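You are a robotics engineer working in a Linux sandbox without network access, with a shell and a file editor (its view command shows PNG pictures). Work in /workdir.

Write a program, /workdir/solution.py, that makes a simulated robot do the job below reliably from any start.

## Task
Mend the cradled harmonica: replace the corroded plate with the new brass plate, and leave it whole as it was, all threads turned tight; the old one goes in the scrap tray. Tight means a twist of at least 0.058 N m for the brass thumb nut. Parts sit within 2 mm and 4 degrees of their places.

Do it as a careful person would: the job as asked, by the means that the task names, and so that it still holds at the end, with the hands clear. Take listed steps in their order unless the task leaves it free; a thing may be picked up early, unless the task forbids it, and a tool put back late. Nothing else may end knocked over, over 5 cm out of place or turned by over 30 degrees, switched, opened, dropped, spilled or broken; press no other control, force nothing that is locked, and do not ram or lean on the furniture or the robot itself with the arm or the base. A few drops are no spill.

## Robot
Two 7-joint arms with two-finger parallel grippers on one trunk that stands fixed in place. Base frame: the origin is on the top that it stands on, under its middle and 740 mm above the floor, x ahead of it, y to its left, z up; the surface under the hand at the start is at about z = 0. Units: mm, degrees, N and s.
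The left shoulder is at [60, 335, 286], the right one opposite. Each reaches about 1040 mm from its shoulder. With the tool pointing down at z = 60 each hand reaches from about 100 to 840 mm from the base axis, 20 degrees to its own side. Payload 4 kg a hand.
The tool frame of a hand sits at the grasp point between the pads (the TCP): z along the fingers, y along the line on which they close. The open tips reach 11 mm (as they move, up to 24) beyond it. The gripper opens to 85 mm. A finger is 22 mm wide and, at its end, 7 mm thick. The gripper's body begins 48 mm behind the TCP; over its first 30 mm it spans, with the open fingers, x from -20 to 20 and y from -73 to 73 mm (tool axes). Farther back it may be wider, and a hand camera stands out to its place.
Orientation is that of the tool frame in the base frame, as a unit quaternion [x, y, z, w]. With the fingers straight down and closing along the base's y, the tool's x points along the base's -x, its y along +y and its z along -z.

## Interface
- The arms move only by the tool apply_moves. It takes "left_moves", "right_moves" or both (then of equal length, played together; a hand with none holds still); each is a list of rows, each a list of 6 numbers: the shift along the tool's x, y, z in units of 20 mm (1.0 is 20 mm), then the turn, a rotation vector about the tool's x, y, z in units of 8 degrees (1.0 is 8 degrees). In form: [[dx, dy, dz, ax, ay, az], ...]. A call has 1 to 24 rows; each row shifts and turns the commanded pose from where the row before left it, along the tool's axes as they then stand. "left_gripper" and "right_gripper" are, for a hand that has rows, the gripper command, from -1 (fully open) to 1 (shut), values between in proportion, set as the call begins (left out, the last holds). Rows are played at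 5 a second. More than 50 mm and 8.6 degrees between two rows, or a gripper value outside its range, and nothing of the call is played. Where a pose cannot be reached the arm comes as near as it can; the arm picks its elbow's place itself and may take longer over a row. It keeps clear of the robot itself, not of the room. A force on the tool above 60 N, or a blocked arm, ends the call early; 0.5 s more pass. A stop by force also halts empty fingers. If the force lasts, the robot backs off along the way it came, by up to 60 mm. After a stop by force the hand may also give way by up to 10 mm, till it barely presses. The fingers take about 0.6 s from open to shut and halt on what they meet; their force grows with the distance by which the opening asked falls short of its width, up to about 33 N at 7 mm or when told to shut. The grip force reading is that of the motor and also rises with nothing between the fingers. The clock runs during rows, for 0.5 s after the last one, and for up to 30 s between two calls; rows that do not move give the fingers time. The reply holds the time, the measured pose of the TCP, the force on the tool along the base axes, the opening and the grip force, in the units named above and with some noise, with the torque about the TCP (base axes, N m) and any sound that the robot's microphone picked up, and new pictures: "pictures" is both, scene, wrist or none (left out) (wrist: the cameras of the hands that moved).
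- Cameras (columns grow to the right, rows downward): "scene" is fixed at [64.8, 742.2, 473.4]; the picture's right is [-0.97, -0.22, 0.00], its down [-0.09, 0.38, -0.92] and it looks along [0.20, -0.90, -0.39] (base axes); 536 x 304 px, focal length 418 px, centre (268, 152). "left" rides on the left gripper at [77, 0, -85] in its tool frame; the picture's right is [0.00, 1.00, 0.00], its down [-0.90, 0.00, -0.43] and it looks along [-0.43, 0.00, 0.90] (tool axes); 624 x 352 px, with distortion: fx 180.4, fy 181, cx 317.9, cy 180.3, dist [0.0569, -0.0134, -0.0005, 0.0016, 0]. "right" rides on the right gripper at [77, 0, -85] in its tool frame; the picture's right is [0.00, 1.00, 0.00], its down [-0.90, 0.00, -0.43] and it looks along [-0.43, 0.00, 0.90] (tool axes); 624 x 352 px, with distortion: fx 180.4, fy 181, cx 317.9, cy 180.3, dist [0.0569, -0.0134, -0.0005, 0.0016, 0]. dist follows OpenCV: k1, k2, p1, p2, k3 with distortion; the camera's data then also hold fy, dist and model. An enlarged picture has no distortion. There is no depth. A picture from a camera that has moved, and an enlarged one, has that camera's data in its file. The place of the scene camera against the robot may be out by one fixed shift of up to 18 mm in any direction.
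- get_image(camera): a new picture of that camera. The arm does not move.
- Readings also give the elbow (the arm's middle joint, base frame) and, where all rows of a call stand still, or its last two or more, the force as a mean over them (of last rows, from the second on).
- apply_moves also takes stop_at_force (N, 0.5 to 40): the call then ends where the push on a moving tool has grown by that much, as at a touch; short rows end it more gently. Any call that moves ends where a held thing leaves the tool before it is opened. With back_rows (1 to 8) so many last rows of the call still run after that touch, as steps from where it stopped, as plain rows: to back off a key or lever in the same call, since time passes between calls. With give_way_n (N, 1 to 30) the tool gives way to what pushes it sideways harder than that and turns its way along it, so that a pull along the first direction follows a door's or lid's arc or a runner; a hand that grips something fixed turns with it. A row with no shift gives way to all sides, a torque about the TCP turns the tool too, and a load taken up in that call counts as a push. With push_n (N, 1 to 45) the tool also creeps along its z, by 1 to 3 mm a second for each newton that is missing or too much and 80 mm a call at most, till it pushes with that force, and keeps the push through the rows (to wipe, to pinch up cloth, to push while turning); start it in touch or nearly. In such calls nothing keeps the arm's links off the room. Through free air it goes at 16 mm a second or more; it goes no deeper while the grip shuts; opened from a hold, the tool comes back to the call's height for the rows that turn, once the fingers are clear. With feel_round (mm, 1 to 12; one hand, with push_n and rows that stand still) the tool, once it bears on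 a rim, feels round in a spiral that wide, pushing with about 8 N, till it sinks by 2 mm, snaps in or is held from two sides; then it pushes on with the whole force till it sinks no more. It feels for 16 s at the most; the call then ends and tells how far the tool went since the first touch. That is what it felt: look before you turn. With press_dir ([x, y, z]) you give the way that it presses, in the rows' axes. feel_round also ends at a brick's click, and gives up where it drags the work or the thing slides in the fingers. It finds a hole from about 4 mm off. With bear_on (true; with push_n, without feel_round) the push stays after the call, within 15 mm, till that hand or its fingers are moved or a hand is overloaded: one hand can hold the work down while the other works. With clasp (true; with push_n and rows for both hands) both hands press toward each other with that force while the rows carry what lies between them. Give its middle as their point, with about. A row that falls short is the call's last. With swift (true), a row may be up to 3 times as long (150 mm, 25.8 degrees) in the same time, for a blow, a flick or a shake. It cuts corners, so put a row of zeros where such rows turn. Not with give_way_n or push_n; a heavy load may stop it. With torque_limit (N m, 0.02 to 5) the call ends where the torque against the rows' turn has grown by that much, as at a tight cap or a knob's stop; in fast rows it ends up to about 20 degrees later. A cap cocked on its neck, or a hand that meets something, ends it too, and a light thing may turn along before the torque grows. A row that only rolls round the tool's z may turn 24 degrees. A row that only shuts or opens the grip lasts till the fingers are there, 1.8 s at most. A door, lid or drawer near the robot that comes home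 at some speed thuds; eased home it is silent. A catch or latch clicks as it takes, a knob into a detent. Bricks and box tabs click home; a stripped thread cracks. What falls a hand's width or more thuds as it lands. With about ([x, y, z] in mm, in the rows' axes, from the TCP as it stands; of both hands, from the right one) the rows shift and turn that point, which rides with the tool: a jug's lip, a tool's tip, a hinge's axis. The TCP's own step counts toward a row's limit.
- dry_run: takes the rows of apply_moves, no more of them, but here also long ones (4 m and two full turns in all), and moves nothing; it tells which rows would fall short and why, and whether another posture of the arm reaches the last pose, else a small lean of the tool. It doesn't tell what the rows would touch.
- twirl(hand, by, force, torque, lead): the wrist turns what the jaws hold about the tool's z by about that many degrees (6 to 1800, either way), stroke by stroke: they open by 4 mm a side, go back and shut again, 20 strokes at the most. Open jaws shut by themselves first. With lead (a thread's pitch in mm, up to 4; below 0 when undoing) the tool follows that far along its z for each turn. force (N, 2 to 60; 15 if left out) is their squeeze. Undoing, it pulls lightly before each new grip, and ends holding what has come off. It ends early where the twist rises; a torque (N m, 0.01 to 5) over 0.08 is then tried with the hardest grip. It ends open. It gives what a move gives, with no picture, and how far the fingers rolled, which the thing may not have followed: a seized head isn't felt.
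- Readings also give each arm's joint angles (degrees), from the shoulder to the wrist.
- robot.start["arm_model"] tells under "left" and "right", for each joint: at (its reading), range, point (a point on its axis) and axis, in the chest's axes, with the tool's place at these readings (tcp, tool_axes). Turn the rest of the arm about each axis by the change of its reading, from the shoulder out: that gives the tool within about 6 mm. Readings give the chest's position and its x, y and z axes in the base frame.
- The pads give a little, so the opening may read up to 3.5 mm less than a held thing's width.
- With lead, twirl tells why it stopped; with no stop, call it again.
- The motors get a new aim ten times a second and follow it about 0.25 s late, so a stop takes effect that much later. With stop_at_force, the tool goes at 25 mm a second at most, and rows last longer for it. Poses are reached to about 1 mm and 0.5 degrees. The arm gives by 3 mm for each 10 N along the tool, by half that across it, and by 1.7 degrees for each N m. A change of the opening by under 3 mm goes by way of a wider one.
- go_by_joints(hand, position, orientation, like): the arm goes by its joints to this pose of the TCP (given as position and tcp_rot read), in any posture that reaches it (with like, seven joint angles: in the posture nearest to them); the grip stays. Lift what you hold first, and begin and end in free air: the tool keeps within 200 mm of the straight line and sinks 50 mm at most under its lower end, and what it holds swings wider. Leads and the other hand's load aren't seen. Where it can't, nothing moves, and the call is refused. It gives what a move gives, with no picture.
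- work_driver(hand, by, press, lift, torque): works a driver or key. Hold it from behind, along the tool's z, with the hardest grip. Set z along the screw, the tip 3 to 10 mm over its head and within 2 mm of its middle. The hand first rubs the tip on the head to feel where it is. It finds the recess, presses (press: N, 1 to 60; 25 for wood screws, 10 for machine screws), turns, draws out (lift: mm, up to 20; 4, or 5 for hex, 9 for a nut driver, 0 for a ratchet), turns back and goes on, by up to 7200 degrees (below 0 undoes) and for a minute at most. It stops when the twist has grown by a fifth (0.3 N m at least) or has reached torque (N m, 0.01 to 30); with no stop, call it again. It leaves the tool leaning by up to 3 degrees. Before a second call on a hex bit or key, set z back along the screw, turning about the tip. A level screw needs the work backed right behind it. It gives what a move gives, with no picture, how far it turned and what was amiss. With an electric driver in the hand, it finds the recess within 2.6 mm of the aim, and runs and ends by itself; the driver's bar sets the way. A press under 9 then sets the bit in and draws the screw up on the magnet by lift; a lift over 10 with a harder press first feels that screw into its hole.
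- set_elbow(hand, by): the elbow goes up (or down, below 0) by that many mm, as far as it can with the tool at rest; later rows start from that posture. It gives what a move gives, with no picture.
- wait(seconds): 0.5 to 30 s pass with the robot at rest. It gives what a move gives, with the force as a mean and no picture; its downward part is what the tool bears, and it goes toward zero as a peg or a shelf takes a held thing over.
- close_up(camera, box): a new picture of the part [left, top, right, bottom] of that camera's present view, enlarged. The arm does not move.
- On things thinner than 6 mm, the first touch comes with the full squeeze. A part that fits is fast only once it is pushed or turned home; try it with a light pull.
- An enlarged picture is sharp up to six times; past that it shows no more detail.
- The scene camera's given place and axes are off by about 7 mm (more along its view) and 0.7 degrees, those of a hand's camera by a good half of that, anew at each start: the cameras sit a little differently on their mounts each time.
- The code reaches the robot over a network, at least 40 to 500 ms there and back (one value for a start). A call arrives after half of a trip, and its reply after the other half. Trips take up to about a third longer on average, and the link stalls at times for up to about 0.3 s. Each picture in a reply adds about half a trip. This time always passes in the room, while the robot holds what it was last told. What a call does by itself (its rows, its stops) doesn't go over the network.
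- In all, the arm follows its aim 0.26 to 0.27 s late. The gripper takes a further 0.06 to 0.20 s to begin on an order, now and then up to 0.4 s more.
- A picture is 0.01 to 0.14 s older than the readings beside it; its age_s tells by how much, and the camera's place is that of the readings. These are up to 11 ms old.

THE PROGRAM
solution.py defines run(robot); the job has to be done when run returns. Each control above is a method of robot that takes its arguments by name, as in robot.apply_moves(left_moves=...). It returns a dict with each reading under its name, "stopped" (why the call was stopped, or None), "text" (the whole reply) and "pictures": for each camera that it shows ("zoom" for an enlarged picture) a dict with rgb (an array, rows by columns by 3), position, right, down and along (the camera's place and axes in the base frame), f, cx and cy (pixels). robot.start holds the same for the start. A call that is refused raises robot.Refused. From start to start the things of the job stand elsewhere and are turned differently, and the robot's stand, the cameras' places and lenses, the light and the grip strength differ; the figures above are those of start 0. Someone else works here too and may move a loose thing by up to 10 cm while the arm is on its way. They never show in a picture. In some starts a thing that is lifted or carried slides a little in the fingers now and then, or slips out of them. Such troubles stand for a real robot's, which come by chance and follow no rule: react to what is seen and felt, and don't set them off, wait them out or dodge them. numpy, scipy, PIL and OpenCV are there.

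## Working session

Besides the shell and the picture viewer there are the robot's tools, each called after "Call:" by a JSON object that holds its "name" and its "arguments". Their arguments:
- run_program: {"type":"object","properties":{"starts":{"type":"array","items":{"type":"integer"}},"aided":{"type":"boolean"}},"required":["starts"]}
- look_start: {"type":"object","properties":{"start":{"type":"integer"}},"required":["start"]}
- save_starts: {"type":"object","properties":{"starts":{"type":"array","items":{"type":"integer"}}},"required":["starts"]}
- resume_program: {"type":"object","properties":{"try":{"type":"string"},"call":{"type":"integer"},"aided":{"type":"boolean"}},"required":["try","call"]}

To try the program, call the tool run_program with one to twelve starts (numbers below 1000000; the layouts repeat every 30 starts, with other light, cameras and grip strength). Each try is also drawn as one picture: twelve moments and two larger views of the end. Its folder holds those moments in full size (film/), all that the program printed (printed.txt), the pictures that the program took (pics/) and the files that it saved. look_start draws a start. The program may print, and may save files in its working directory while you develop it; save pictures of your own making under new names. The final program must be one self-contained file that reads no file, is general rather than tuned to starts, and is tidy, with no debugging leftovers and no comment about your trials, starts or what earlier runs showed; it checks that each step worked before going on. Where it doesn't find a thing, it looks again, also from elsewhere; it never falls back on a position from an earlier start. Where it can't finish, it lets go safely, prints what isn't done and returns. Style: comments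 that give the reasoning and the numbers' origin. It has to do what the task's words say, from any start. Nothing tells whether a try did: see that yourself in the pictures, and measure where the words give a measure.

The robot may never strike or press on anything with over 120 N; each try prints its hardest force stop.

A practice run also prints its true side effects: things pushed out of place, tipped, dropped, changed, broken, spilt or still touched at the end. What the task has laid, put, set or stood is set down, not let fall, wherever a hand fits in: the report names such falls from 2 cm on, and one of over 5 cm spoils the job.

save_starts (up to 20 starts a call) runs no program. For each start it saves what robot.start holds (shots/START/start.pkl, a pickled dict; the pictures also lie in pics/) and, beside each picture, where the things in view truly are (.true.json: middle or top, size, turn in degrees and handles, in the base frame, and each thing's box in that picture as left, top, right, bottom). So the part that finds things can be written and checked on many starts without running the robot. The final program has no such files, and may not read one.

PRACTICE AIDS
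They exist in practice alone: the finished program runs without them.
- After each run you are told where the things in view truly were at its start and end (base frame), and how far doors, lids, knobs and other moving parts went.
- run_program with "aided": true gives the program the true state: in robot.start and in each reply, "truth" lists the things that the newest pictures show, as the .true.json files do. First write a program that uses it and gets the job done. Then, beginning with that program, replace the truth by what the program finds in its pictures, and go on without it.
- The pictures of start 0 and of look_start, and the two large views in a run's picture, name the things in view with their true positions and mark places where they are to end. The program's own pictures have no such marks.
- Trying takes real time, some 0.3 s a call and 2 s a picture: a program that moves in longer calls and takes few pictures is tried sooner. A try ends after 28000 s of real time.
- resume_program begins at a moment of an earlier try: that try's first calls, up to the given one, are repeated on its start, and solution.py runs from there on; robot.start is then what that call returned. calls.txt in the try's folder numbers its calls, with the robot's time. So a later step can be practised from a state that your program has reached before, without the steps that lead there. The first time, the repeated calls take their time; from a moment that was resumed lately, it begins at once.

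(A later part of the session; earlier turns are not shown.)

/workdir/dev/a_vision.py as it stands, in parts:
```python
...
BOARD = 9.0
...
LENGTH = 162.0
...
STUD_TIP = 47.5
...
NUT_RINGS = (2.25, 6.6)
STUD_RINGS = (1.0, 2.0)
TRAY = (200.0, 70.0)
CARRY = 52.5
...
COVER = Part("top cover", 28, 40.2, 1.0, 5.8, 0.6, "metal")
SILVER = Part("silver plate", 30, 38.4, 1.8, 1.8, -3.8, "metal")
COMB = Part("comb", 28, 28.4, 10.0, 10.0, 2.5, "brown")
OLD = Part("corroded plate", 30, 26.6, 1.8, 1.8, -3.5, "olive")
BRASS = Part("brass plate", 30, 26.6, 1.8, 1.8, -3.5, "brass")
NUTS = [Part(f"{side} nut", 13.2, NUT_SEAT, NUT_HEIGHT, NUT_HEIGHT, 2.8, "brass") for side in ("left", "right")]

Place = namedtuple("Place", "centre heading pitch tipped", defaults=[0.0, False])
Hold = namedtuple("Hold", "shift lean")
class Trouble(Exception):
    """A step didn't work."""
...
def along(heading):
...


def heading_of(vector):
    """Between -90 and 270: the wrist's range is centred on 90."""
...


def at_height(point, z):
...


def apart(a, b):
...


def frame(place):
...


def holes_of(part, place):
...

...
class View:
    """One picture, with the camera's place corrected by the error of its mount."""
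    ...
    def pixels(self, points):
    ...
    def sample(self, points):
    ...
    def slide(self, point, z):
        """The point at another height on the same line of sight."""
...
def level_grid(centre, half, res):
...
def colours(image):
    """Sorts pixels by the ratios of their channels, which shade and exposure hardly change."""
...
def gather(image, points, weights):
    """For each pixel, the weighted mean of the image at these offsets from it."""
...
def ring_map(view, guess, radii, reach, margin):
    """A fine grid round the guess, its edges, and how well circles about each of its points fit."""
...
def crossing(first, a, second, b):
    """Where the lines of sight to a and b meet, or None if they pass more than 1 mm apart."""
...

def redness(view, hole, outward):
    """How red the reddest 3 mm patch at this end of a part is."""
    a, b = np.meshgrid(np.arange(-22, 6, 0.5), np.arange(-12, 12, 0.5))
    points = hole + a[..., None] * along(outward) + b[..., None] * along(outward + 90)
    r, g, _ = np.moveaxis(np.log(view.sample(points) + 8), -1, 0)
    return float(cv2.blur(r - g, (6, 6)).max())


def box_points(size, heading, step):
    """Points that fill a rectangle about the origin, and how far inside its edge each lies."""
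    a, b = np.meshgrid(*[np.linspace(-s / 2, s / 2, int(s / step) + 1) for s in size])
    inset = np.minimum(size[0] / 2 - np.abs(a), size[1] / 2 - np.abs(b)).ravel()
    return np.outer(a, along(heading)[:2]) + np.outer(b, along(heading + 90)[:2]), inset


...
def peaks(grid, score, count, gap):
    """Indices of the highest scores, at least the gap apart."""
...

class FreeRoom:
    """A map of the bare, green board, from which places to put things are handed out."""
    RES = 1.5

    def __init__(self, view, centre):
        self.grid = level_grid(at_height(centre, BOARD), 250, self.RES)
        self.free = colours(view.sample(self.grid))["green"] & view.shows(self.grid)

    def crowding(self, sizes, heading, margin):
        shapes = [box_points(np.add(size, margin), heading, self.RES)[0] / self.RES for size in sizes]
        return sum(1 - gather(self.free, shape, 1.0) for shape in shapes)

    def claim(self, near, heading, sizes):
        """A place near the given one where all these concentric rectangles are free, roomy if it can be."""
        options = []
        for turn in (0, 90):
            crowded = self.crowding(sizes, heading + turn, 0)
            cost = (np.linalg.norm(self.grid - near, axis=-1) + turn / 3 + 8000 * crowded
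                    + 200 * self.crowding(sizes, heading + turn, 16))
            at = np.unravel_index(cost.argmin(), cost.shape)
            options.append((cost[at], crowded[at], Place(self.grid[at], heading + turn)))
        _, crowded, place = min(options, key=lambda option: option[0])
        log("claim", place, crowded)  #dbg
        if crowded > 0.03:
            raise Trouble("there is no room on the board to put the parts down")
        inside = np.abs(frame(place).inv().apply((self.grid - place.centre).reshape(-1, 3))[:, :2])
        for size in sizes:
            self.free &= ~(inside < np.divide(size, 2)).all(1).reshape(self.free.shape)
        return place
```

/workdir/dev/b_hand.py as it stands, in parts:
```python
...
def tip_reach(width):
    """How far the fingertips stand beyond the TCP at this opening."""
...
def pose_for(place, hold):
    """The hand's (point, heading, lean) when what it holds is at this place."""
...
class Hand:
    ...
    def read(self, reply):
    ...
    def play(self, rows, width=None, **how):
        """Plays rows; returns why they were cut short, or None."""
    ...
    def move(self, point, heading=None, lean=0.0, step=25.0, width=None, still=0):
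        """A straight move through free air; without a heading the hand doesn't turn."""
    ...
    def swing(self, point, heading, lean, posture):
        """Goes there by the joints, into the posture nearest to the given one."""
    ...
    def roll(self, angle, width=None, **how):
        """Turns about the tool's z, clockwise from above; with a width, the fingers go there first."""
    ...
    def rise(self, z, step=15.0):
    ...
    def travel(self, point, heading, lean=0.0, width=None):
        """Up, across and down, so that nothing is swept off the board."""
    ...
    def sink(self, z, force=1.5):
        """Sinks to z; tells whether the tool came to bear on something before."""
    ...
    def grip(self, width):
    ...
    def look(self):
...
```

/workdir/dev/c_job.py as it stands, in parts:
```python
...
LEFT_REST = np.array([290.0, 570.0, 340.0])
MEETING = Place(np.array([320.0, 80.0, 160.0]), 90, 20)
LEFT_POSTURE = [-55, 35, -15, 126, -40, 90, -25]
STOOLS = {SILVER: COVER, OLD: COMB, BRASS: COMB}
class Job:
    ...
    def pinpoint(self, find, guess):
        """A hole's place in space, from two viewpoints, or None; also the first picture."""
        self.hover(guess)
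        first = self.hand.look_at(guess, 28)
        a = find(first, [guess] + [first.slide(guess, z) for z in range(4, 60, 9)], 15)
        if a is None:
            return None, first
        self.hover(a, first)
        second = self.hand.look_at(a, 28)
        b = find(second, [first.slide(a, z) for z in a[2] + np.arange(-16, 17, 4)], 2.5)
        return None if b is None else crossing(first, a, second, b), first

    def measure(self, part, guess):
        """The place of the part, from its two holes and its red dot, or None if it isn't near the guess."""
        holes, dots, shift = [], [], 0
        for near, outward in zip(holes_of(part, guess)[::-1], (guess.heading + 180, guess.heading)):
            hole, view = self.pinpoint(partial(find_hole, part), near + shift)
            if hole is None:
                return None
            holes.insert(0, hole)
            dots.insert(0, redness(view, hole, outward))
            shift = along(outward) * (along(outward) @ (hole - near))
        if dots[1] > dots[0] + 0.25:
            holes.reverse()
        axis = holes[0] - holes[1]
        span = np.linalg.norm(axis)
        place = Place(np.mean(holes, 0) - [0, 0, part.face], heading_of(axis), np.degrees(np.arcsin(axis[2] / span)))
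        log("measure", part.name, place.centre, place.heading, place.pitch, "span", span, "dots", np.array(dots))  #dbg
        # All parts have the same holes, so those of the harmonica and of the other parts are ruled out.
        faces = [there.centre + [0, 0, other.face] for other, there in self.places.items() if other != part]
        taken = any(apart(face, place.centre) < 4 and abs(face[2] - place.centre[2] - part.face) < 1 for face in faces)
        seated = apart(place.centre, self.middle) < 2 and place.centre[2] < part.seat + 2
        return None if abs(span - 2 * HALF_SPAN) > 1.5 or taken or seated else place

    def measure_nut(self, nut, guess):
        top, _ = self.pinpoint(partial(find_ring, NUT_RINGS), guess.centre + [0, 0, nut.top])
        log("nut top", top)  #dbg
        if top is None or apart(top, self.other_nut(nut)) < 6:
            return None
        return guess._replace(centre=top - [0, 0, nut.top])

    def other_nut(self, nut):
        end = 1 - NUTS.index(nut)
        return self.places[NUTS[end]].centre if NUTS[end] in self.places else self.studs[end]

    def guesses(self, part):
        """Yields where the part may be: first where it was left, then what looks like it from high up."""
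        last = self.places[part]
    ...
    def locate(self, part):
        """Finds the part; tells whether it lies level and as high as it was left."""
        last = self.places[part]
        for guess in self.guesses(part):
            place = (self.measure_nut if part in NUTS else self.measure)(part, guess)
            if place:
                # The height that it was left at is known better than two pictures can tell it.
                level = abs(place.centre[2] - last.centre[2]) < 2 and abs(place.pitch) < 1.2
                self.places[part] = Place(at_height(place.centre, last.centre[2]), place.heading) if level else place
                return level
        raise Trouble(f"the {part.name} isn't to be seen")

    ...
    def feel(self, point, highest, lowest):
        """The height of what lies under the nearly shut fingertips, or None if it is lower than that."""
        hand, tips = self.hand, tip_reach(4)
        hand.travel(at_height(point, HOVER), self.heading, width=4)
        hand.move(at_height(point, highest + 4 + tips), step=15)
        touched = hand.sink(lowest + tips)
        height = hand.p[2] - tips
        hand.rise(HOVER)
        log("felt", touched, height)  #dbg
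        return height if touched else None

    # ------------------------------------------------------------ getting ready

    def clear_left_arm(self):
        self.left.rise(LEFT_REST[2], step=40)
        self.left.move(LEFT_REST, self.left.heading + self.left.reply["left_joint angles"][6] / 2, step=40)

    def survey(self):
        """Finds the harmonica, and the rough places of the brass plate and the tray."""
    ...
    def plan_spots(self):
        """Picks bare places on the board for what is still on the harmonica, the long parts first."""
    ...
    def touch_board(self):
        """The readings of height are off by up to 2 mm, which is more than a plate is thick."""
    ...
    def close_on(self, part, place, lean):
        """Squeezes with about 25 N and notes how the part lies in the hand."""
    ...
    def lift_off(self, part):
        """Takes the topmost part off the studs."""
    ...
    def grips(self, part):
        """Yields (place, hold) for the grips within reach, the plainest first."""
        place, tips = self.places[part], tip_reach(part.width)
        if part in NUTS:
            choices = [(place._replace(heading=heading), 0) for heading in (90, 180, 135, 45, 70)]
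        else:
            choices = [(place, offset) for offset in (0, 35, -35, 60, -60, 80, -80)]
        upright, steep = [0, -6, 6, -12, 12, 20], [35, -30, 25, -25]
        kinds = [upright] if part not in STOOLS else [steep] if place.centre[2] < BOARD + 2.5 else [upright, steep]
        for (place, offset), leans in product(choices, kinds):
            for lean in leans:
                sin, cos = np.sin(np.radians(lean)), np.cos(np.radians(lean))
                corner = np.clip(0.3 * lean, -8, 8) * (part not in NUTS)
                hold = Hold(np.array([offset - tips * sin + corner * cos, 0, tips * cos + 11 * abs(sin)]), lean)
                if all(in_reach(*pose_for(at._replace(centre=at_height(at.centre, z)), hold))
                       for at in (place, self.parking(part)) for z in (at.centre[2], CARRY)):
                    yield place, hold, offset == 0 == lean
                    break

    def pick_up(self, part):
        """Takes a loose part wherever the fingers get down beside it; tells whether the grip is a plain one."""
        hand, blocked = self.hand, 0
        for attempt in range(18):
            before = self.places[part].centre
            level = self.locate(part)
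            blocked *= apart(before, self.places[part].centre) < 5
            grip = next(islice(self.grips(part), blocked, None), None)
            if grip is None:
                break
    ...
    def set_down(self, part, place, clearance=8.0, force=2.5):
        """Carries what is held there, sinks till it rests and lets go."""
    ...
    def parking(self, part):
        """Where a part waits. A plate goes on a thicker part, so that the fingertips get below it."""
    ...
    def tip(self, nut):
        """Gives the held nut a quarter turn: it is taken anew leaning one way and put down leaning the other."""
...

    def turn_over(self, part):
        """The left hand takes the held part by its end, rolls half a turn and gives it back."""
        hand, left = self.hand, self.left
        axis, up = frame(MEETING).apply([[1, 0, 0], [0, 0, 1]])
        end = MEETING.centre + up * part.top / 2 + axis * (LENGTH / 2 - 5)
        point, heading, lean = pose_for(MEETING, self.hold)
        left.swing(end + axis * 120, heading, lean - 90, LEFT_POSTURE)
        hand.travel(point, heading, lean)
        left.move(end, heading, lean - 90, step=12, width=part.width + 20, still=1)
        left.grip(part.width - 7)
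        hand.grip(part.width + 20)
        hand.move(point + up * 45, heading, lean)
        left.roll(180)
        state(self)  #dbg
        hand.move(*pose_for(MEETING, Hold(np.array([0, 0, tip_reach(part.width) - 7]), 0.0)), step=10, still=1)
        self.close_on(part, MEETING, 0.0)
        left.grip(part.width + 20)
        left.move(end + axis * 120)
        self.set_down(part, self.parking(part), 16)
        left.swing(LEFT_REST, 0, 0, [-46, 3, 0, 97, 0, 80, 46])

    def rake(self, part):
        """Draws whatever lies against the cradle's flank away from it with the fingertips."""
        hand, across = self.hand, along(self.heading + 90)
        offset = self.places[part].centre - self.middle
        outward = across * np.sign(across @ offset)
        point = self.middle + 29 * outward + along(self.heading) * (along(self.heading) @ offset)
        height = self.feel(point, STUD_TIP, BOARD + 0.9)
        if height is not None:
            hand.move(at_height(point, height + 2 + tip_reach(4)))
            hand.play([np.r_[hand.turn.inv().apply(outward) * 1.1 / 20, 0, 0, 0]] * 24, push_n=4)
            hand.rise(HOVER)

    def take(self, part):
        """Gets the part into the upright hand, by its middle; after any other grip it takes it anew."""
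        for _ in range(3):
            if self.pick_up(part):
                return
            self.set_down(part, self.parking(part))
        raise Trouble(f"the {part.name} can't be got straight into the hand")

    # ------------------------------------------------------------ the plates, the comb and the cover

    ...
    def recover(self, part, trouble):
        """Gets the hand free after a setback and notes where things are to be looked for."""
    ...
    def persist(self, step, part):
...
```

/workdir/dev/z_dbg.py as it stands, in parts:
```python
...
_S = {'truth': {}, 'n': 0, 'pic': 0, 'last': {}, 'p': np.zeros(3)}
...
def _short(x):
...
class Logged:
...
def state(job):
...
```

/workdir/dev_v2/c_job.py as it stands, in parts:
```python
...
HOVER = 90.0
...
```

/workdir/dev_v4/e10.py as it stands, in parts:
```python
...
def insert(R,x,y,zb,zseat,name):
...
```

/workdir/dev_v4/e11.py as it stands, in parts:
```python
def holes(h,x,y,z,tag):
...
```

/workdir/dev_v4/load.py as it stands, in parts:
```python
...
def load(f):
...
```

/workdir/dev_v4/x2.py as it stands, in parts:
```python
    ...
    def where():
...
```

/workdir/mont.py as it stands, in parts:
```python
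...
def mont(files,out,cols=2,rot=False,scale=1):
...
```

View /tmp/m.png

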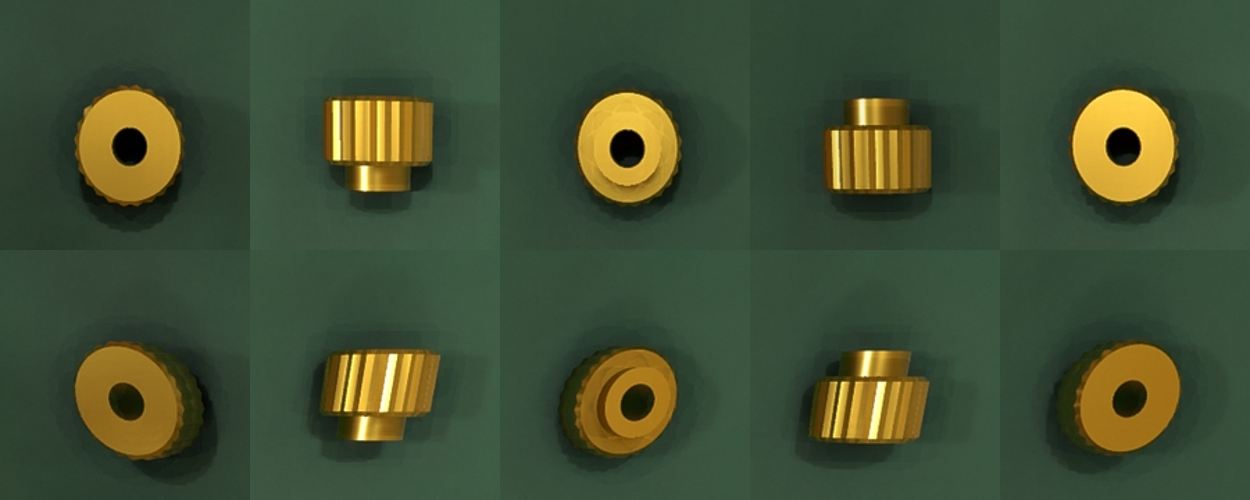

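```bash
cd /workdir && cat dev/load.py; cat > /tmp/dots.py <<'E'
import re, glob, json, sys, os
import numpy as np
from PIL import Image
def log(*a): pass
exec(open('/workdir/dev/a_vision.py').read())
def pic(f):
    j=json.load(open(f[:-4]+'.json')); j['rgb']=np.array(Image.open(f).convert('RGB')); return j
def red2(view,hole,outward):
    a, b = np.meshgrid(np.arange(-22, 6, 0.5), np.arange(-12, 12, 0.5))
    points = hole + a[..., None] * along(outward) + b[..., None] * along(outward + 90)
    r, g, _ = np.moveaxis(np.log(view.sample(points) + 8), -1, 0)
    m=r-g
    return float(cv2.blur(m,(6,6)).max()), float(cv2.blur(m,(6,6)).max()-np.median(m)), float((cv2.blur(m,(6,6))-cv2.medianBlur(np.clip(m*100+100,0,255).astype(np.uint8),25)/100+1).max())
def nums(s): return np.array([float(x) for x in re.findall(r'-?\d+\.?\d*',s)])
res={}
for d in sorted(glob.glob('/workdir/runs/02[789]_*')):
    zs=sorted(glob.glob(d+'/pics/*_zoom.png'),key=lambda f:int(os.path.basename(f).split('_')[0]))
    n=-1; holes=[]; mount=np.zeros(6)
    for l in open(d+'/log.txt'):
        if l.startswith('mount'): mount=nums(l.split(']')[0])
        if 'close_up' in l: n+=1
        if l.startswith('hole score'): holes.append(n)
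        if l.startswith('measure'):
            name=' '.join(l.split('[')[0].split()[1:]); v=nums(l.split('[',1)[1]); c,h,p=v[:3],v[3],v[4]
            part={x.name:x for x in (COVER,SILVER,COMB,OLD,BRASS)}[name]
            hs=holes_of(part,Place(c,h,p)); out=[]
            for i in (holes[-4],holes[-2]):
                if i>=len(zs): break
                view=View(pic(zs[i]),mount); k=int(np.argmin([np.abs(view.pixels(x)-view.rgb.shape[1::-1]/np.array(2)).sum() for x in hs]))
                out.append(red2(view,hs[k],h+180*k))
            if len(out)==2:
                out.sort(reverse=True); res.setdefault((name,d[-11:] if '029' in d or 'start27' in d else ''),[]).append(np.ravel(out))
np.set_printoptions(precision=2,suppress=True)
for k,v in res.items():
    v=np.array(v); print(k,len(v),'dot end min',v[:,:3].min(0),'other max',v[:,3:].max(0),'diff min',(v[:,:3]-v[:,3:]).min(0))
E
python3 /tmp/dots.py
```

```text
import json,cv2,glob,numpy as np
def load(f):
    d=json.load(open(f[:-4]+'.json')); d['rgb']=cv2.imread(f)[...,::-1].copy(); return d
def zooms(d): return sorted(glob.glob(d+'/pics/*zoom.png'))
def wides(d): return sorted(glob.glob(d+'/pics/*right.png'))
('brass plate', '') 14 dot end min [0.84 0.64 0.65] other max [0.36 0.16 0.11] diff min [0.58 0.53 0.61]
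('comb', '') 14 dot end min [0.85 0.5  0.52] other max [0.52 0.09 0.21] diff min [0.44 0.41 0.35]
('silver plate', '') 18 dot end min [0.61 0.62 0.61] other max [0.1  0.08 0.08] diff min [0.59 0.58 0.57]
('top cover', '') 18 dot end min [0.6 0.6 0.6] other max [0.21 0.13 0.1 ] diff min [0.58 0.58 0.58]
('brass plate', '028_start27') 15 dot end min [0.74 0.68 0.69] other max [0.53 0.5  0.41] diff min [0.21 0.2  0.35]
('comb', '028_start27') 10 dot end min [0.89 0.53 0.55] other max [0.42 0.08 0.18] diff min [0.48 0.45 0.38]
('silver plate', '028_start27') 1 dot end min [0.85 0.85 0.85] other max [0.01 0.01 0.01] diff min [0.84 0.84 0.84]
('top cover', '028_start27') 1 dot end min [1.01 1.   0.9 ] other max [0.12 0.11 0.06] diff min [0.89 0.9  0.84]
('top cover', '029_start30') 12 dot end min [0.05 0.03 0.02] other max [0.06 0.04 0.03] diff min [ 0.   -0.01 -0.01]
('top cover', '029_start32') 21 dot end min [0.07 0.02 0.01] other max [0.1  0.04 0.04] diff min [ 0.   -0.   -0.02]
('top cover', '029_start34') 10 dot end min [0.77 0.75 0.77] other max [0.15 0.15 0.13] diff min [0.63 0.61 0.64]
('top cover', '029_start39') 36 dot end min [0.86 0.85 0.78] other max [0.2  0.18 0.16] diff min [0.66 0.68 0.63]
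```

```bash
cd /workdir && python3 - <<'E'
import glob,os
d='runs/028_start27'
zs=sorted(glob.glob(d+'/pics/*_zoom.png'),key=lambda f:int(os.path.basename(f).split('_')[0]))
n=-1;holes=[]
for l in open(d+'/log.txt'):
    if 'close_up' in l: n+=1
    if l.startswith('hole score'): holes.append(n)
    if 'dots [0.74 0.52]' in l: os.system(f'python3 mont.py -c2 -s0.8 /tmp/m.png {zs[holes[-4]]} {zs[holes[-2]]}')
E
```

```text
(no output)
```

View /tmp/m.png

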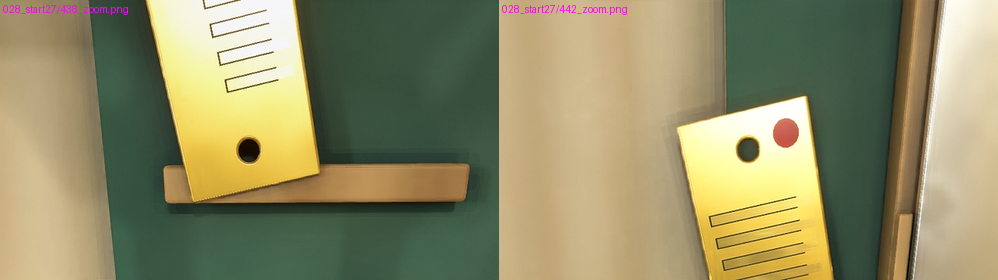

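```bash
cd /workdir && python3 - <<'E'
s=open('/tmp/dots.py').read()
s=s.replace("    m=r-g\n","    m=r-g\n    m=np.where(np.hypot(a,b)<4,np.median(m),m)\n")
open('/tmp/dots.py','w').write(s)
E
python3 /tmp/dots.py
python3 - <<'E'
p='/workdir/dev/a_vision.py'; s=open(p).read()
a=s.index('def redness'); b=s.index('def box_points')
s=s[:a]+'''def has_dot(view, hole, outward):
    """Whether this end of a part shows a red dot: a 3 mm patch, outside the hole, much redder than the rest."""
    a, b = np.meshgrid(np.arange(-22, 6, 0.5), np.arange(-12, 12, 0.5))
    points = hole + a[..., None] * along(outward) + b[..., None] * along(outward + 90)
    r, g, _ = np.moveaxis(np.log(view.sample(points) + 8), -1, 0)
    excess = (r - g - np.median(r - g)) * (np.hypot(a, b) > 4)
    log("dot %.2f" % cv2.blur(excess, (6, 6)).max())  #dbg
    return cv2.blur(excess, (6, 6)).max() > 0.3


'''+s[b:]
a=s.index('class FreeRoom')
s=s[:a]+'''def find_lying_nut(view, guess, reach):
    """The place of a nut that lies on its side on the board, heading the way its boss points, or None.

    From above it shows as a barrel of 8 by 14 mm with a boss of 3 by 8 mm.
    """
    res = 0.4
    grid = level_grid(view.slide(guess, BOARD + 7), reach + 14, res)
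    kinds = colours(view.sample(grid))
    match = 0.5 * kinds["brass"] + 0.5 * ~kinds["green"]
    a, b = (axis.ravel() for axis in np.mgrid[-6.4:9.6:res, -9.2:9.3:res])
    inside = ((np.abs(a) < 4) & (np.abs(b) < 6.9)) | ((a > 0) & (a < 7.2) & (np.abs(b) < 4))
    contrast = inside / inside.mean() - ~inside / (~inside).mean()
    best, place = 0.7, None
    for heading in range(-90, 270, 5):
        score = gather(match, (np.outer(a, along(heading)) + np.outer(b, along(heading + 90)))[:, :2] / res, contrast)
        at, = peaks(grid, score, 1, 0)
        if score[at] > best:
            best, place = score[at], Place(at_height(grid[at], BOARD), heading, tipped=True)
    log("lying %.2f" % best, place)  #dbg
    return place


'''+s[a:]
open(p,'w').write(s)
E
cat > /tmp/nuts.py <<'E'
import pickle, glob, sys
import numpy as np
np.set_printoptions(precision=2,suppress=True)
def log(*a): print('    ',*a)
exec(open('/workdir/dev/a_vision.py').read().replace('best, place = 0.7, None','best, place = 0.1, None'))
for f in sorted(glob.glob(sys.argv[1])):
    pic,mount,t=pickle.load(open(f,'rb')); v=View(pic,mount); c=at_height(t['centre'],20)
    out=[]
    for radii in ((2.25,),(2.25,6.6),(2.25,4.0)):
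        g,fld,sc=ring_map(v,c,radii,4,8); out.append(sc.max())
        if radii==(2.25,): at=np.unravel_index(sc.argmax(),sc.shape); hole=g[at]
    one=[ring_map(v,hole,(r,),0.35,8)[2].max() for r in (3.6,3.8,4.0,4.2,6.4,6.6)]
    low=[ring_map(v,v.slide(hole-[0,0,3.3],20),(r,),0.35,8)[2].max() for r in (6.4,6.6)]
    print(f[-22:],t['tilt'],'off %.0f'%apart(v.eye,c),np.array(out),'at hole',np.array(one),'low',np.array(low))
    if f.endswith('a.pkl'): find_lying_nut(v,c,15)
E
python3 /tmp/nuts.py 'runs/031_start30/nut*.pkl'
```

```text
('brass plate', '') 14 dot end min [0.84 0.64 0.65] other max [0.35 0.11 0.07] diff min [0.59 0.59 0.62]
('comb', '') 14 dot end min [0.85 0.5  0.52] other max [0.52 0.09 0.21] diff min [0.44 0.41 0.35]
('silver plate', '') 18 dot end min [0.61 0.62 0.61] other max [0.09 0.04 0.03] diff min [0.59 0.58 0.57]
('top cover', '') 18 dot end min [0.6 0.6 0.6] other max [0.21 0.13 0.1 ] diff min [0.58 0.58 0.58]
('brass plate', '028_start27') 15 dot end min [0.74 0.68 0.69] other max [0.25 0.21 0.06] diff min [0.53 0.5  0.63]
('comb', '028_start27') 10 dot end min [0.89 0.53 0.55] other max [0.42 0.08 0.18] diff min [0.48 0.45 0.38]
('silver plate', '028_start27') 1 dot end min [0.85 0.85 0.85] other max [0.01 0.01 0.01] diff min [0.84 0.84 0.84]
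('top cover', '028_start27') 1 dot end min [1.01 1.   0.9 ] other max [0.12 0.11 0.06] diff min [0.89 0.9  0.84]
('top cover', '029_start30') 12 dot end min [0.05 0.03 0.02] other max [0.06 0.04 0.02] diff min [ 0.   -0.01  0.  ]
('top cover', '029_start32') 21 dot end min [0.07 0.02 0.01] other max [0.1  0.04 0.04] diff min [ 0.   -0.   -0.03]
('top cover', '029_start34') 10 dot end min [0.77 0.75 0.77] other max [0.05 0.05 0.03] diff min [0.73 0.72 0.75]
('top cover', '029_start39') 36 dot end min [0.86 0.85 0.78] other max [0.2  0.18 0.16] diff min [0.66 0.68 0.63]
/031_start30/nut0a.pkl 0 off 3 [0.99 0.98 0.48] at hole [-0.02 -0.02 -0.01 -0.02  0.99  0.97] low [0.99 0.97]
     lying 0.69 Place(centre=array([214.93, -17.43,   9.  ]), heading=200, pitch=0.0, tipped=True)
/031_start30/nut0b.pkl 0 off 73 [0.99 0.98 0.51] at hole [0.04 0.04 0.04 0.04 0.98 0.96] low [0.57 0.62]
/031_start30/nut1a.pkl 90 off 2 [0.52 0.39 0.32] at hole [-0.04 -0.01 -0.01  0.02 -0.02 -0.06] low [-0.02 -0.06]
     lying 0.88 Place(centre=array([300.55,  96.37,   9.  ]), heading=-90, pitch=0.0, tipped=True)
/031_start30/nut1b.pkl 90 off 67 [0.42 0.39 0.36] at hole [ 0.08  0.08  0.1   0.11 -0.09 -0.08] low [-0.05 -0.06]
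/031_start30/nut2a.pkl 180 off 2 [1.   0.99 0.73] at hole [0.18 0.35 0.48 0.71 0.99 0.98] low [1.   0.98]
     lying 0.72 Place(centre=array([300.55,  95.19,   9.  ]), heading=85, pitch=0.0, tipped=True)
/031_start30/nut2b.pkl 180 off 68 [1.   0.8  0.81] at hole [0.28 0.42 0.65 0.91 0.61 0.56] low [0.94 0.92]
/031_start30/nut3a.pkl 90 off 3 [0.41 0.41 0.32] at hole [ 0.05 -0.01 -0.01  0.01  0.48  0.44] low [0.48 0.45]
     lying 0.90 Place(centre=array([300.71,  93.79,   9.  ]), heading=90, pitch=0.0, tipped=True)
/031_start30/nut3b.pkl 90 off 68 [0.42 0.41 0.35] at hole [0.11 0.07 0.05 0.09 0.2  0.15] low [0.37 0.36]
/031_start30/nut4a.pkl 0 off 3 [1.   0.99 0.5 ] at hole [-0.    0.01  0.01  0.02  1.    0.99] low [0.99 0.99]
     lying 0.71 Place(centre=array([300.74,  95.95,   9.  ]), heading=225, pitch=0.0, tipped=True)
/031_start30/nut4b.pkl 0 off 69 [1.   0.98 0.5 ] at hole [0.   0.01 0.   0.01 0.98 0.97] low [0.6  0.66]
```

```bash
cd /workdir && python3 - <<'E'
p='/workdir/dev/a_vision.py'; s=open(p).read()
a=s.index('def has_dot'); b=s.index('def box_points')
s=s[:a]+'''def redness(view, hole, outward):
    """How much redder than the rest the reddest 3 mm patch at this end of a part is, the hole left out."""
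    a, b = np.meshgrid(np.arange(-22, 6, 0.5), np.arange(-12, 12, 0.5))
    points = hole + a[..., None] * along(outward) + b[..., None] * along(outward + 90)
    r, g, _ = np.moveaxis(np.log(view.sample(points) + 8), -1, 0)
    return float(cv2.blur((r - g - np.median(r - g)) * (np.hypot(a, b) > 4), (6, 6)).max())


'''+s[b:]
s=s.replace('defaults=[0.0, False]','defaults=[0.0, 0]').replace('heading, tipped=True)','heading, tipped=90)')
s=s.replace('best, place = 0.7, None','best, place = 0.72, None')
s=s.replace('STUD_RINGS = (1.0, 2.0)\n','BOSS_RING = (4.2,)\nSTUD_RINGS = (1.0, 2.0)\n')
open(p,'w').write(s)

p='/workdir/dev/c_job.py'; s=open(p).read()
s=s.replace('''self.left.move(LEFT_REST, self.left.heading + self.left.reply["left_joint angles"][6] / 2, step=40)''','self.left.move(LEFT_REST, step=40)')
s=s.replace('''or None; also the first picture."""''','''or None; also the pictures."""''')
s=s.replace('''            return None, first
''','''            return None, [first]
''').replace('crossing(first, a, second, b), first','crossing(first, a, second, b), [first, second]')
s=s.replace('''            hole, view = self.pinpoint(partial(find_hole''','''            hole, views = self.pinpoint(partial(find_hole''')
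s=s.replace('dots.insert(0, redness(view, hole, outward))','dots.insert(0, max(redness(view, hole, outward) for view in views))')
s=s.replace('''        place = Place(np.mean(holes, 0) - [0, 0, part.face], heading_of(axis), np.degrees(np.arcsin(axis[2] / span)))
''','''        tipped = 180 * (max(dots) < 0.35 and part != OLD)
        face = np.mean(holes, 0)
        place = Place(face - [0, 0, part.top if tipped else part.face], heading_of(axis),
                      np.degrees(np.arcsin(axis[2] / span)), tipped)
''')
s=s.replace('''        faces = [there.centre + [0, 0, other.face] for other, there in self.places.items() if other != part]
        taken = any(apart(face, place.centre) < 4 and abs(face[2] - place.centre[2] - part.face) < 1 for face in faces)
''','''        taken = any(apart(face, there.centre) < 4 and abs(face[2] - there.centre[2] - other.face) < 1
                    for other, there in self.places.items() if other != part)
''')
a=s.index('    def measure_nut'); b=s.index('    def other_nut')
s=s[:a]+'''    def measure_nut(self, nut, guess):
        """The nut's place, whichever way up it is, or None if it isn't near the guess."""
        near = guess.centre + [0, 0, nut.top]
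        top, views = self.pinpoint(partial(find_ring, NUT_RINGS), near)
        log("nut top", top)  #dbg
        if top is None:
            place = find_lying_nut(views[0], near, 15)
        else:
            boss_up = any(ring_map(view, top, BOSS_RING, 0.5, 6)[2].max() > 0.45 for view in views)
            place = Place(top - [0, 0, nut.top], guess.heading, tipped=180 * boss_up)
        return place if place and apart(place.centre, self.other_nut(nut)) > 6 else None

'''+s[b:]
s=s.replace('''Place(at_height(place.centre, last.centre[2]), place.heading) if level else place
                return level
''','''place._replace(centre=at_height(place.centre, last.centre[2]), pitch=0) if level else place
                return level
        self.rake(part)
''')
s=s.replace('''            choices = [(place._replace(heading=heading), 0) for heading in (90, 180, 135, 45, 70)]
''','''            headings = [place.heading, heading_of(-along(place.heading))] if place.tipped == 90 else [90, 180, 135, 45]
            choices = [(place._replace(heading=heading), offset) for heading in headings for offset in (0, 7, -7)]
''')
s=s.replace('''        for attempt in range(18):
            before = self.places[part].centre''','''        for _ in range(18):
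            before = self.places[part].centre''')
s=s.replace('''            hand.rise(HOVER)
            blocked += 1
''','''            hand.rise(HOVER)
            blocked += 1
            if place.centre[2] < BOARD + 6:
                self.rake(part)
''')
a=s.index('    def turn_over'); b=s.index('    # ------------------------------------------------------------ the plates')
s=s[:a]+'''    def turn_over(self, part):
        """The left hand takes the held part by its end, rolls half a turn and gives it back."""
        hand, left = self.hand, self.left
        axis, up = frame(MEETING).apply([[1, 0, 0], [0, 0, 1]])
        end = MEETING.centre + up * part.top / 2 + axis * (LENGTH / 2 - 5)
        point, heading, lean = pose_for(MEETING, self.hold)
        try:
            left.swing(end + axis * 120, heading, lean - 90, LEFT_POSTURE)
            hand.travel(point, heading, lean)
            left.move(end, heading, lean - 90, step=12, width=part.width + 20, still=1)
            left.grip(part.width - 7)
            if left.width < part.width - 3:
                raise Trouble(f"the left hand missed the {part.name}")
            hand.grip(part.width + 20)
            hand.move(point + up * 45, heading, lean)
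            left.roll(180)
            state(self)  #dbg
            hand.move(*pose_for(MEETING, Hold(np.array([0, 0, tip_reach(part.width) - 7]), 0.0)), step=10, still=1)
            self.close_on(part, MEETING, 0.0)
        finally:
            left.grip(part.width + 20)
            left.move(end + axis * 120)
            left.swing(LEFT_REST, 0, 0, [-46, 3, 0, 97, 0, 80, 46])
        self.set_down(part, self.parking(part), 16)

    def rake(self, part):
        """If a long part may lie or lean against the cradle's flank, the fingertips draw it away from there."""
        hand, axes = self.hand, frame(Place(self.middle, self.heading))
        ahead, aside, _ = axes.inv().apply(self.places[part].centre - self.middle)
        if part in NUTS or abs(ahead) > LENGTH or abs(aside) > 48:
            return
        point, outward = self.middle + axes.apply([ahead, 30 * np.sign(aside), 0]), axes.apply([0, np.sign(aside), 0])
        height = self.feel(point, STUD_TIP, BOARD + 0.9)
        if height is not None:
            hand.move(at_height(point, height + 3 + tip_reach(4)))
            hand.sink(BOARD + tip_reach(4), 3)
            hand.play([np.r_[hand.turn.inv().apply(outward) * 1.1 / 20, 0, 0, 0]] * 24, push_n=4)
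            hand.rise(HOVER)
            self.places[part] = self.places[part]._replace(centre=at_height(point + 25 * outward, BOARD))
            state(self)  #dbg

    def take(self, part):
        """Gets the part into the upright hand, by its middle and the right way up; till then it takes it anew."""
        for _ in range(6):
            plain, tipped = self.pick_up(part), self.places[part].tipped
            if tipped and part in NUTS:
                self.tip(part)
            elif not plain:
                self.set_down(part, self.parking(part))
            elif tipped:
                self.turn_over(part)
            else:
                return
        raise Trouble(f"the {part.name} can't be got straight into the hand")

'''+s[b:]
s=s.replace('LEFT_POSTURE = [-55, 35, -15, 126, -40, 90, -25]','LEFT_POSTURE = [-52, 36, -15, 126, -43, 77, -21]')
open(p,'w').write(s)
E
cat > dev/x4.py <<'E'

import json, os
def truth_of(job, key):
    job.hand.look()
    return [x for x in _S['truth'] if key in x['name'] and 'centre' in x]
KEY = {COVER: 'top cover', SILVER: 'silver', COMB: 'comb', OLD: 'corroded', BRASS: 'brass plate', NUTS[0]: 'nut', NUTS[1]: 'nut'}
def drop_at(job, part, point):
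    """carry toward the point and open the fingers"""
    hand = job.hand
    hand.move(at_height(point, hand.p[2]), 90 if part in NUTS else None)
    hand.grip(hand.width + 9)
    hand.grip(hand.width)
    t = min(truth_of(job, KEY[part]), key=lambda x: apart(x['centre'], point), default=None)
    log('DROP', part.name, (point - job.middle)[:2], t and _short(t))
    return t and 'at %s t%d' % (np.round(np.subtract(t['centre'], at_height(job.middle, 0))).astype(int).tolist(), t['tilt'])
def run(robot):
    robot = Logged(robot)
    job = Job(robot)
    rng = np.random.default_rng(int(abs(robot.start['right_position'][0] * 10)) + SEED)
    job.clear_left_arm(); job.survey(); job.touch_board()
    for nut in NUTS[::-1]:
        job.persist(job.unscrew, nut)
    try:
        for part in (COVER, SILVER, COMB):
            for k in range(COUNT[part]):
                if part not in STOOLS: job.plan_spots()
                job.lift_off(part)
                way = job.parking(part).centre - job.middle
                d = rng.uniform(3, 42)
                how = drop_at(job, part, job.middle + way / np.linalg.norm(way[:2]) * d)
                t0 = job.hand.reply['clock']
                job.recover(part, None)
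                job.persist(job.install, part)
                t, = truth_of(job, KEY[part])
                print(part.name, round(d), how, 'ok' if t['tilt'] < 3 and abs(t['yaw'] + 90) < 4 else 'WRONG', round(job.hand.reply['clock'] - t0), 's')
            if not any(COUNT[p] for p in (COVER, SILVER, COMB)[(COVER, SILVER, COMB).index(part) + 1:]): break
            job.persist(job.park, part)
    except Trouble as t:
        print('FAILED', part.name, round(d), how, t)
SEED = 0
COUNT = {COVER: 2, SILVER: 2, COMB: 2}
E
./build.sh dev/x4.py
```

```text
built
```

Call:
{"name": "run_program", "arguments": {"starts": [30,32,34,39], "aided": true}}

```text
start 30: the program ran to its end; ended at 1647 s after 864 calls; force stops 0; side effects: none; picture: runs/033_start30/film.png
truly, at the start (base frame, mm): brass plate middle [212.0, -120.0, 18.0], turned -90.0 degrees; wooden comb middle [217.0, 95.0, 33.0], turned -90.0 degrees; silver plate middle [217.0, 95.0, 39.0], turned -90.0 degrees; top cover middle [217.0, 95.0, 43.0], turned -90.0 degrees; brass thumb nut middle [217.0, 168.0, 47.0], turned -90.0 degrees; brass thumb nut middle [217.0, 22.0, 47.0], turned -90.0 degrees; corroded plate middle [217.0, 95.0, 28.0], turned -90.0 degrees; harp scrap top [317.0, -115.0, 13.0], turned -90.0 degrees; scrap tray middle [317.0, -115.0, 19.0], turned -90.0 degrees; harmonica leaflet middle [505.0, 90.0, 133.0], turned -97.0 degrees; blue plug middle [459.0, -278.0, 6.0], turned -90.0 degrees; blue patch lead middle [362.0, -301.0, 3.0]; blue plug middle [459.0, -324.0, 6.0], turned -90.0 degrees; trackball ball middle [214.0, -299.0, 31.0], turned 101.0 degrees; small white dish middle [214.0, -299.0, 10.0], turned -79.0 degrees; repair board middle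 [262.0, 95.0, 13.0], turned -90.0 degrees
truly, at the end (base frame, mm): brass plate middle [212.0, -120.0, 18.0], turned -90.0 degrees; wooden comb middle [216.0, 94.0, 34.0], turned -90.0 degrees; silver plate middle [252.0, 109.0, 10.0], turned -90.0 degrees; top cover middle [324.0, 143.0, 12.0], turned -90.0 degrees; brass thumb nut middle [216.0, 217.0, 15.0], turned 157.0 degrees; brass thumb nut middle [216.0, -17.0, 15.0], turned 157.0 degrees; corroded plate middle [216.0, 94.0, 28.0], turned -90.0 degrees; harp scrap top [317.0, -115.0, 13.0], turned -90.0 degrees; scrap tray middle [317.0, -115.0, 19.0], turned -90.0 degrees; lower cover middle [216.0, 94.0, 34.0], turned -90.0 degrees; repair board middle [262.0, 95.0, 13.0], turned -90.0 degrees; harmonica leaflet middle [505.0, 90.0, 133.0], turned -97.0 degrees; trackball ball middle [214.0, -299.0, 31.0], turned 101.0 degrees; small white dish middle [214.0, -299.0, 10.0], turned -79.0 degrees; blue patch lead middle [362.0, -301.0, 3.0]; blue plug middle [459.0, -278.0, 6.0], turned -90.0 degrees
top cover 23 at [47, 10, 12] t180 ok 263 s
top cover 32 at [55, 13, 12] t180 ok 148 s
silver plate: a move was stopped (stopped in row 2 (right hand): the force on the tool changed by as much as was asked; the commanded pose now lies on the row's line, as far along as the tool got)
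silver plate: a move was stopped (stopped in row 2 (right hand): the force on the tool changed by as much as was asked; the commanded pose now lies on the row's line, as far along as the tool got)
silver plate: a move was stopped (out of reach)
silver plate: a move was stopped (out of reach)
silver plate: a move was stopped (out of reach)
silver plate: a move was stopped (out of reach)
FAILED silver plate 35 at [34, 14, 10] t0 six tries with the silver plate failed

start 32: the program ran to its end; ended at 2163 s after 1116 calls; force stops 0; side effects: pressed on corner shelves with the arm or base; picture: runs/033_start32/film.png
truly, at the start (base frame, mm): brass plate middle [262.0, -170.0, 18.0], turned -90.0 degrees; wooden comb middle [267.0, 45.0, 33.0], turned -90.0 degrees; silver plate middle [267.0, 45.0, 39.0], turned -90.0 degrees; top cover middle [267.0, 45.0, 43.0], turned -90.0 degrees; brass thumb nut middle [267.0, 118.0, 47.0], turned -90.0 degrees; brass thumb nut middle [267.0, -28.0, 47.0], turned -90.0 degrees; corroded plate middle [267.0, 45.0, 28.0], turned -90.0 degrees; harmonica leaflet middle [556.0, 17.0, 133.0], turned -97.0 degrees; repair board middle [312.0, 45.0, 13.0], turned -90.0 degrees; lower cover middle [267.0, 45.0, 34.0], turned -90.0 degrees; blue plug middle [509.0, -328.0, 6.0], turned -90.0 degrees; blue patch lead middle [412.0, -351.0, 3.0]; blue plug middle [509.0, -373.0, 6.0], turned -90.0 degrees; trackball ball middle [276.0, -366.0, 31.0], turned 95.0 degrees; small white dish middle [276.0, -366.0, 10.0], turned -85.0 degrees; green t-shirt middle [369.0, -539.0, 50.0]
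truly, at the end (base frame, mm): brass plate middle [262.0, -170.0, 18.0], turned -90.0 degrees; wooden comb middle [266.0, 45.0, 34.0], turned -90.0 degrees; silver plate middle [286.0, 33.0, 23.0], turned -90.0 degrees; top cover middle [368.0, -73.0, 12.0], turned -90.0 degrees; brass thumb nut middle [266.0, 166.0, 15.0], turned 157.0 degrees; brass thumb nut middle [267.0, -65.0, 15.0], turned 157.0 degrees; corroded plate middle [266.0, 45.0, 28.0], turned -90.0 degrees; repair board middle [312.0, 45.0, 13.0], turned -90.0 degrees; lower cover middle [266.0, 45.0, 34.0], turned -90.0 degrees; harmonica leaflet middle [556.0, 17.0, 133.0], turned -97.0 degrees; scrap tray middle [166.0, -181.0, 10.0], turned -96.0 degrees; blue patch lead middle [412.0, -351.0, 3.0]; blue plug middle [509.0, -328.0, 6.0], turned -90.0 degrees; trackball ball middle [276.0, -366.0, 31.0], turned 95.0 degrees; small white dish middle [276.0, -366.0, 10.0], turned -85.0 degrees; blue plug middle [509.0, -373.0, 6.0], turned -90.0 degrees
top cover: a move was stopped (stopped in row 3 (right hand): the held thing left the tool; the commanded pose is now the measured one)
top cover: a move was stopped (stopped in row 3 (left hand): the arm was blocked (upper arm on something outside); the commanded pose is now the measured one)
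top cover 24 at [37, -19, 12] t180 ok 626 s
top cover: a move was stopped (stopped in row 3 (left hand): the arm was blocked (upper arm on something outside); the commanded pose is now the measured one)
top cover 27 at [46, -21, 12] t180 ok 332 s
silver plate: the silver plate isn't to be seen
silver plate: the silver plate isn't to be seen
silver plate: the silver plate isn't to be seen
silver plate: the silver plate isn't to be seen
silver plate: the silver plate isn't to be seen
silver plate: the fingers missed the silver plate
FAILED silver plate 16 at [20, -12, 23] t70 six tries with the silver plate failed

start 34: the program ran to its end; ended at 2989 s after 1618 calls; force stops 0; side effects: none; picture: runs/033_start34/film.png
truly, at the start (base frame, mm): brass plate middle [212.0, -120.0, 18.0], turned -90.0 degrees; wooden comb middle [217.0, 95.0, 33.0], turned -90.0 degrees; silver plate middle [217.0, 95.0, 39.0], turned -90.0 degrees; top cover middle [217.0, 95.0, 43.0], turned -90.0 degrees; brass thumb nut middle [217.0, 22.0, 47.0], turned -90.0 degrees; corroded plate middle [217.0, 95.0, 28.0], turned -90.0 degrees; harp scrap top [317.0, -115.0, 13.0], turned -90.0 degrees; harmonica leaflet middle [503.0, -17.0, 133.0], turned -87.0 degrees; red plug middle [459.0, 469.0, 6.0], turned -90.0 degrees; scrap tray middle [317.0, -115.0, 19.0], turned -90.0 degrees; red plug middle [459.0, 514.0, 6.0], turned -90.0 degrees; red patch lead middle [362.0, 492.0, 3.0]; blue plug middle [459.0, -278.0, 6.0], turned -90.0 degrees; blue plug middle [459.0, -323.0, 6.0], turned -90.0 degrees; blue patch lead middle [362.0, -301.0, 3.0]; repair board middle [262.0, 95.0, 13.0], turned -90.0 degrees
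truly, at the end (base frame, mm): brass plate middle [212.0, -120.0, 18.0], turned -90.0 degrees; wooden comb middle [216.0, 94.0, 34.0], turned -90.0 degrees; top cover middle [325.0, 142.0, 12.0], turned -90.0 degrees; brass thumb nut middle [218.0, -20.0, 15.0], turned 157.0 degrees; corroded plate middle [216.0, 94.0, 28.0], turned -90.0 degrees; harp scrap top [317.0, -115.0, 13.0], turned -90.0 degrees; harmonica leaflet middle [504.0, -17.0, 133.0], turned -87.0 degrees; repair board middle [262.0, 95.0, 13.0], turned -90.0 degrees; scrap tray middle [317.0, -115.0, 19.0], turned -90.0 degrees; red t-shirt middle [347.0, 683.0, 48.0]; white tub middle [325.0, 675.0, 43.0], turned -90.0 degrees; red patch lead middle [362.0, 492.0, 3.0]; red plug middle [459.0, 469.0, 6.0], turned -90.0 degrees; red plug middle [459.0, 514.0, 6.0], turned -90.0 degrees; blue plug middle [459.0, -278.0, 6.0], turned -90.0 degrees; blue patch lead middle [362.0, -301.0, 3.0]
top cover: it slipped out of the fingers
top cover: it slipped out of the fingers
top cover 4 at [55, 1, 12] t180 ok 534 s
top cover 14 at [44, 6, 12] t180 ok 228 s
silver plate: a move was stopped (stopped in row 3 (right hand): the force on the tool changed by as much as was asked; the commanded pose now lies on the row's line, as far along as the tool got)
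silver plate: a move was stopped (stopped in row 3 (right hand): the held thing left the tool; the commanded pose is now the measured one)
silver plate 21 at [43, 10, 10] t180 ok 920 s
silver plate: a move was stopped (stopped in row 1 (right hand): the held thing left the tool; the commanded pose is now the measured one)
silver plate: the silver plate isn't to be seen
silver plate: the silver plate isn't to be seen
silver plate: the silver plate isn't to be seen
silver plate: the silver plate isn't to be seen
silver plate: the silver plate isn't to be seen
FAILED silver plate 26 at [18, 11, 24] t84 six tries with the silver plate failed

start 39: the program crashed; ended at 87 s after 41 calls; force stops 0; side effects: none; picture: runs/033_start39/film.png
truly, at the start (base frame, mm): brass plate middle [212.0, -120.0, 18.0], turned -90.0 degrees; wooden comb middle [217.0, 95.0, 33.0], turned -90.0 degrees; silver plate middle [217.0, 95.0, 39.0], turned -90.0 degrees; top cover middle [217.0, 95.0, 43.0], turned -90.0 degrees; brass thumb nut middle [217.0, 168.0, 47.0], turned -90.0 degrees; brass thumb nut middle [217.0, 22.0, 47.0], turned -90.0 degrees; corroded plate middle [217.0, 95.0, 28.0], turned -90.0 degrees; harp scrap top [317.0, -115.0, 13.0], turned -90.0 degrees; harmonica leaflet middle [500.0, 95.0, 133.0], turned -90.0 degrees; scrap tray middle [317.0, -115.0, 19.0], turned -90.0 degrees; red plug middle [459.0, 468.0, 6.0], turned -90.0 degrees; red plug middle [459.0, 514.0, 6.0], turned -90.0 degrees; red patch lead middle [362.0, 492.0, 3.0]; repair board middle [262.0, 95.0, 13.0], turned -90.0 degrees; lower cover middle [217.0, 95.0, 34.0], turned -90.0 degrees; blue plug middle [459.0, -278.0, 6.0], turned -90.0 degrees
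truly, at the end (base frame, mm): brass plate middle [212.0, -120.0, 18.0], turned -90.0 degrees; wooden comb middle [217.0, 95.0, 33.0], turned -90.0 degrees; silver plate middle [217.0, 95.0, 39.0], turned -90.0 degrees; top cover middle [217.0, 95.0, 43.0], turned -90.0 degrees; brass thumb nut middle [217.0, 168.0, 46.0], turned -90.0 degrees; brass thumb nut middle [217.0, 22.0, 46.0], turned -90.0 degrees; corroded plate middle [217.0, 95.0, 28.0], turned -90.0 degrees; harp scrap top [317.0, -115.0, 13.0], turned -90.0 degrees; repair board middle [262.0, 95.0, 13.0], turned -90.0 degrees; lower cover middle [217.0, 95.0, 34.0], turned -90.0 degrees; scrap tray middle [317.0, -115.0, 19.0], turned -90.0 degrees; harmonica leaflet middle [500.0, 95.0, 133.0], turned -90.0 degrees; red t-shirt middle [347.0, 683.0, 48.0]; white tub middle [325.0, 675.0, 43.0], turned -90.0 degrees; red patch lead middle [362.0, 492.0, 3.0]; red plug middle [459.0, 514.0, 6.0], turned -90.0 degrees
Traceback (most recent call last):
  File "solution.py", line 1371, in run
    job.clear_left_arm(); job.survey(); job.touch_board()
                                        ~~~~~~~~~~~~~~~^^
  File "solution.py", line 863, in touch_board
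    height = self.feel(self.spots[COMB].centre, BOARD + 4, BOARD - 4)
  File "solution.py", line 790, in feel
    hand.rise(HOVER)
    ~~~~~~~~~^^^^^^^
  File "solution.py", line 541, in rise
    self.move(at_height(self.p, z), step=step)
    ~~~~~~~~~^^^^^^^^^^^^^^^^^^^^^^^^^^^^^^^^^
  File "solution.py", line 503, in move
    raise Stopped(f"a move was stopped ({stop})")
<run_path>.Stopped: a move was stopped (stopped in row 1 (right hand): the held thing left the tool; the commanded pose is now the measured one)
```

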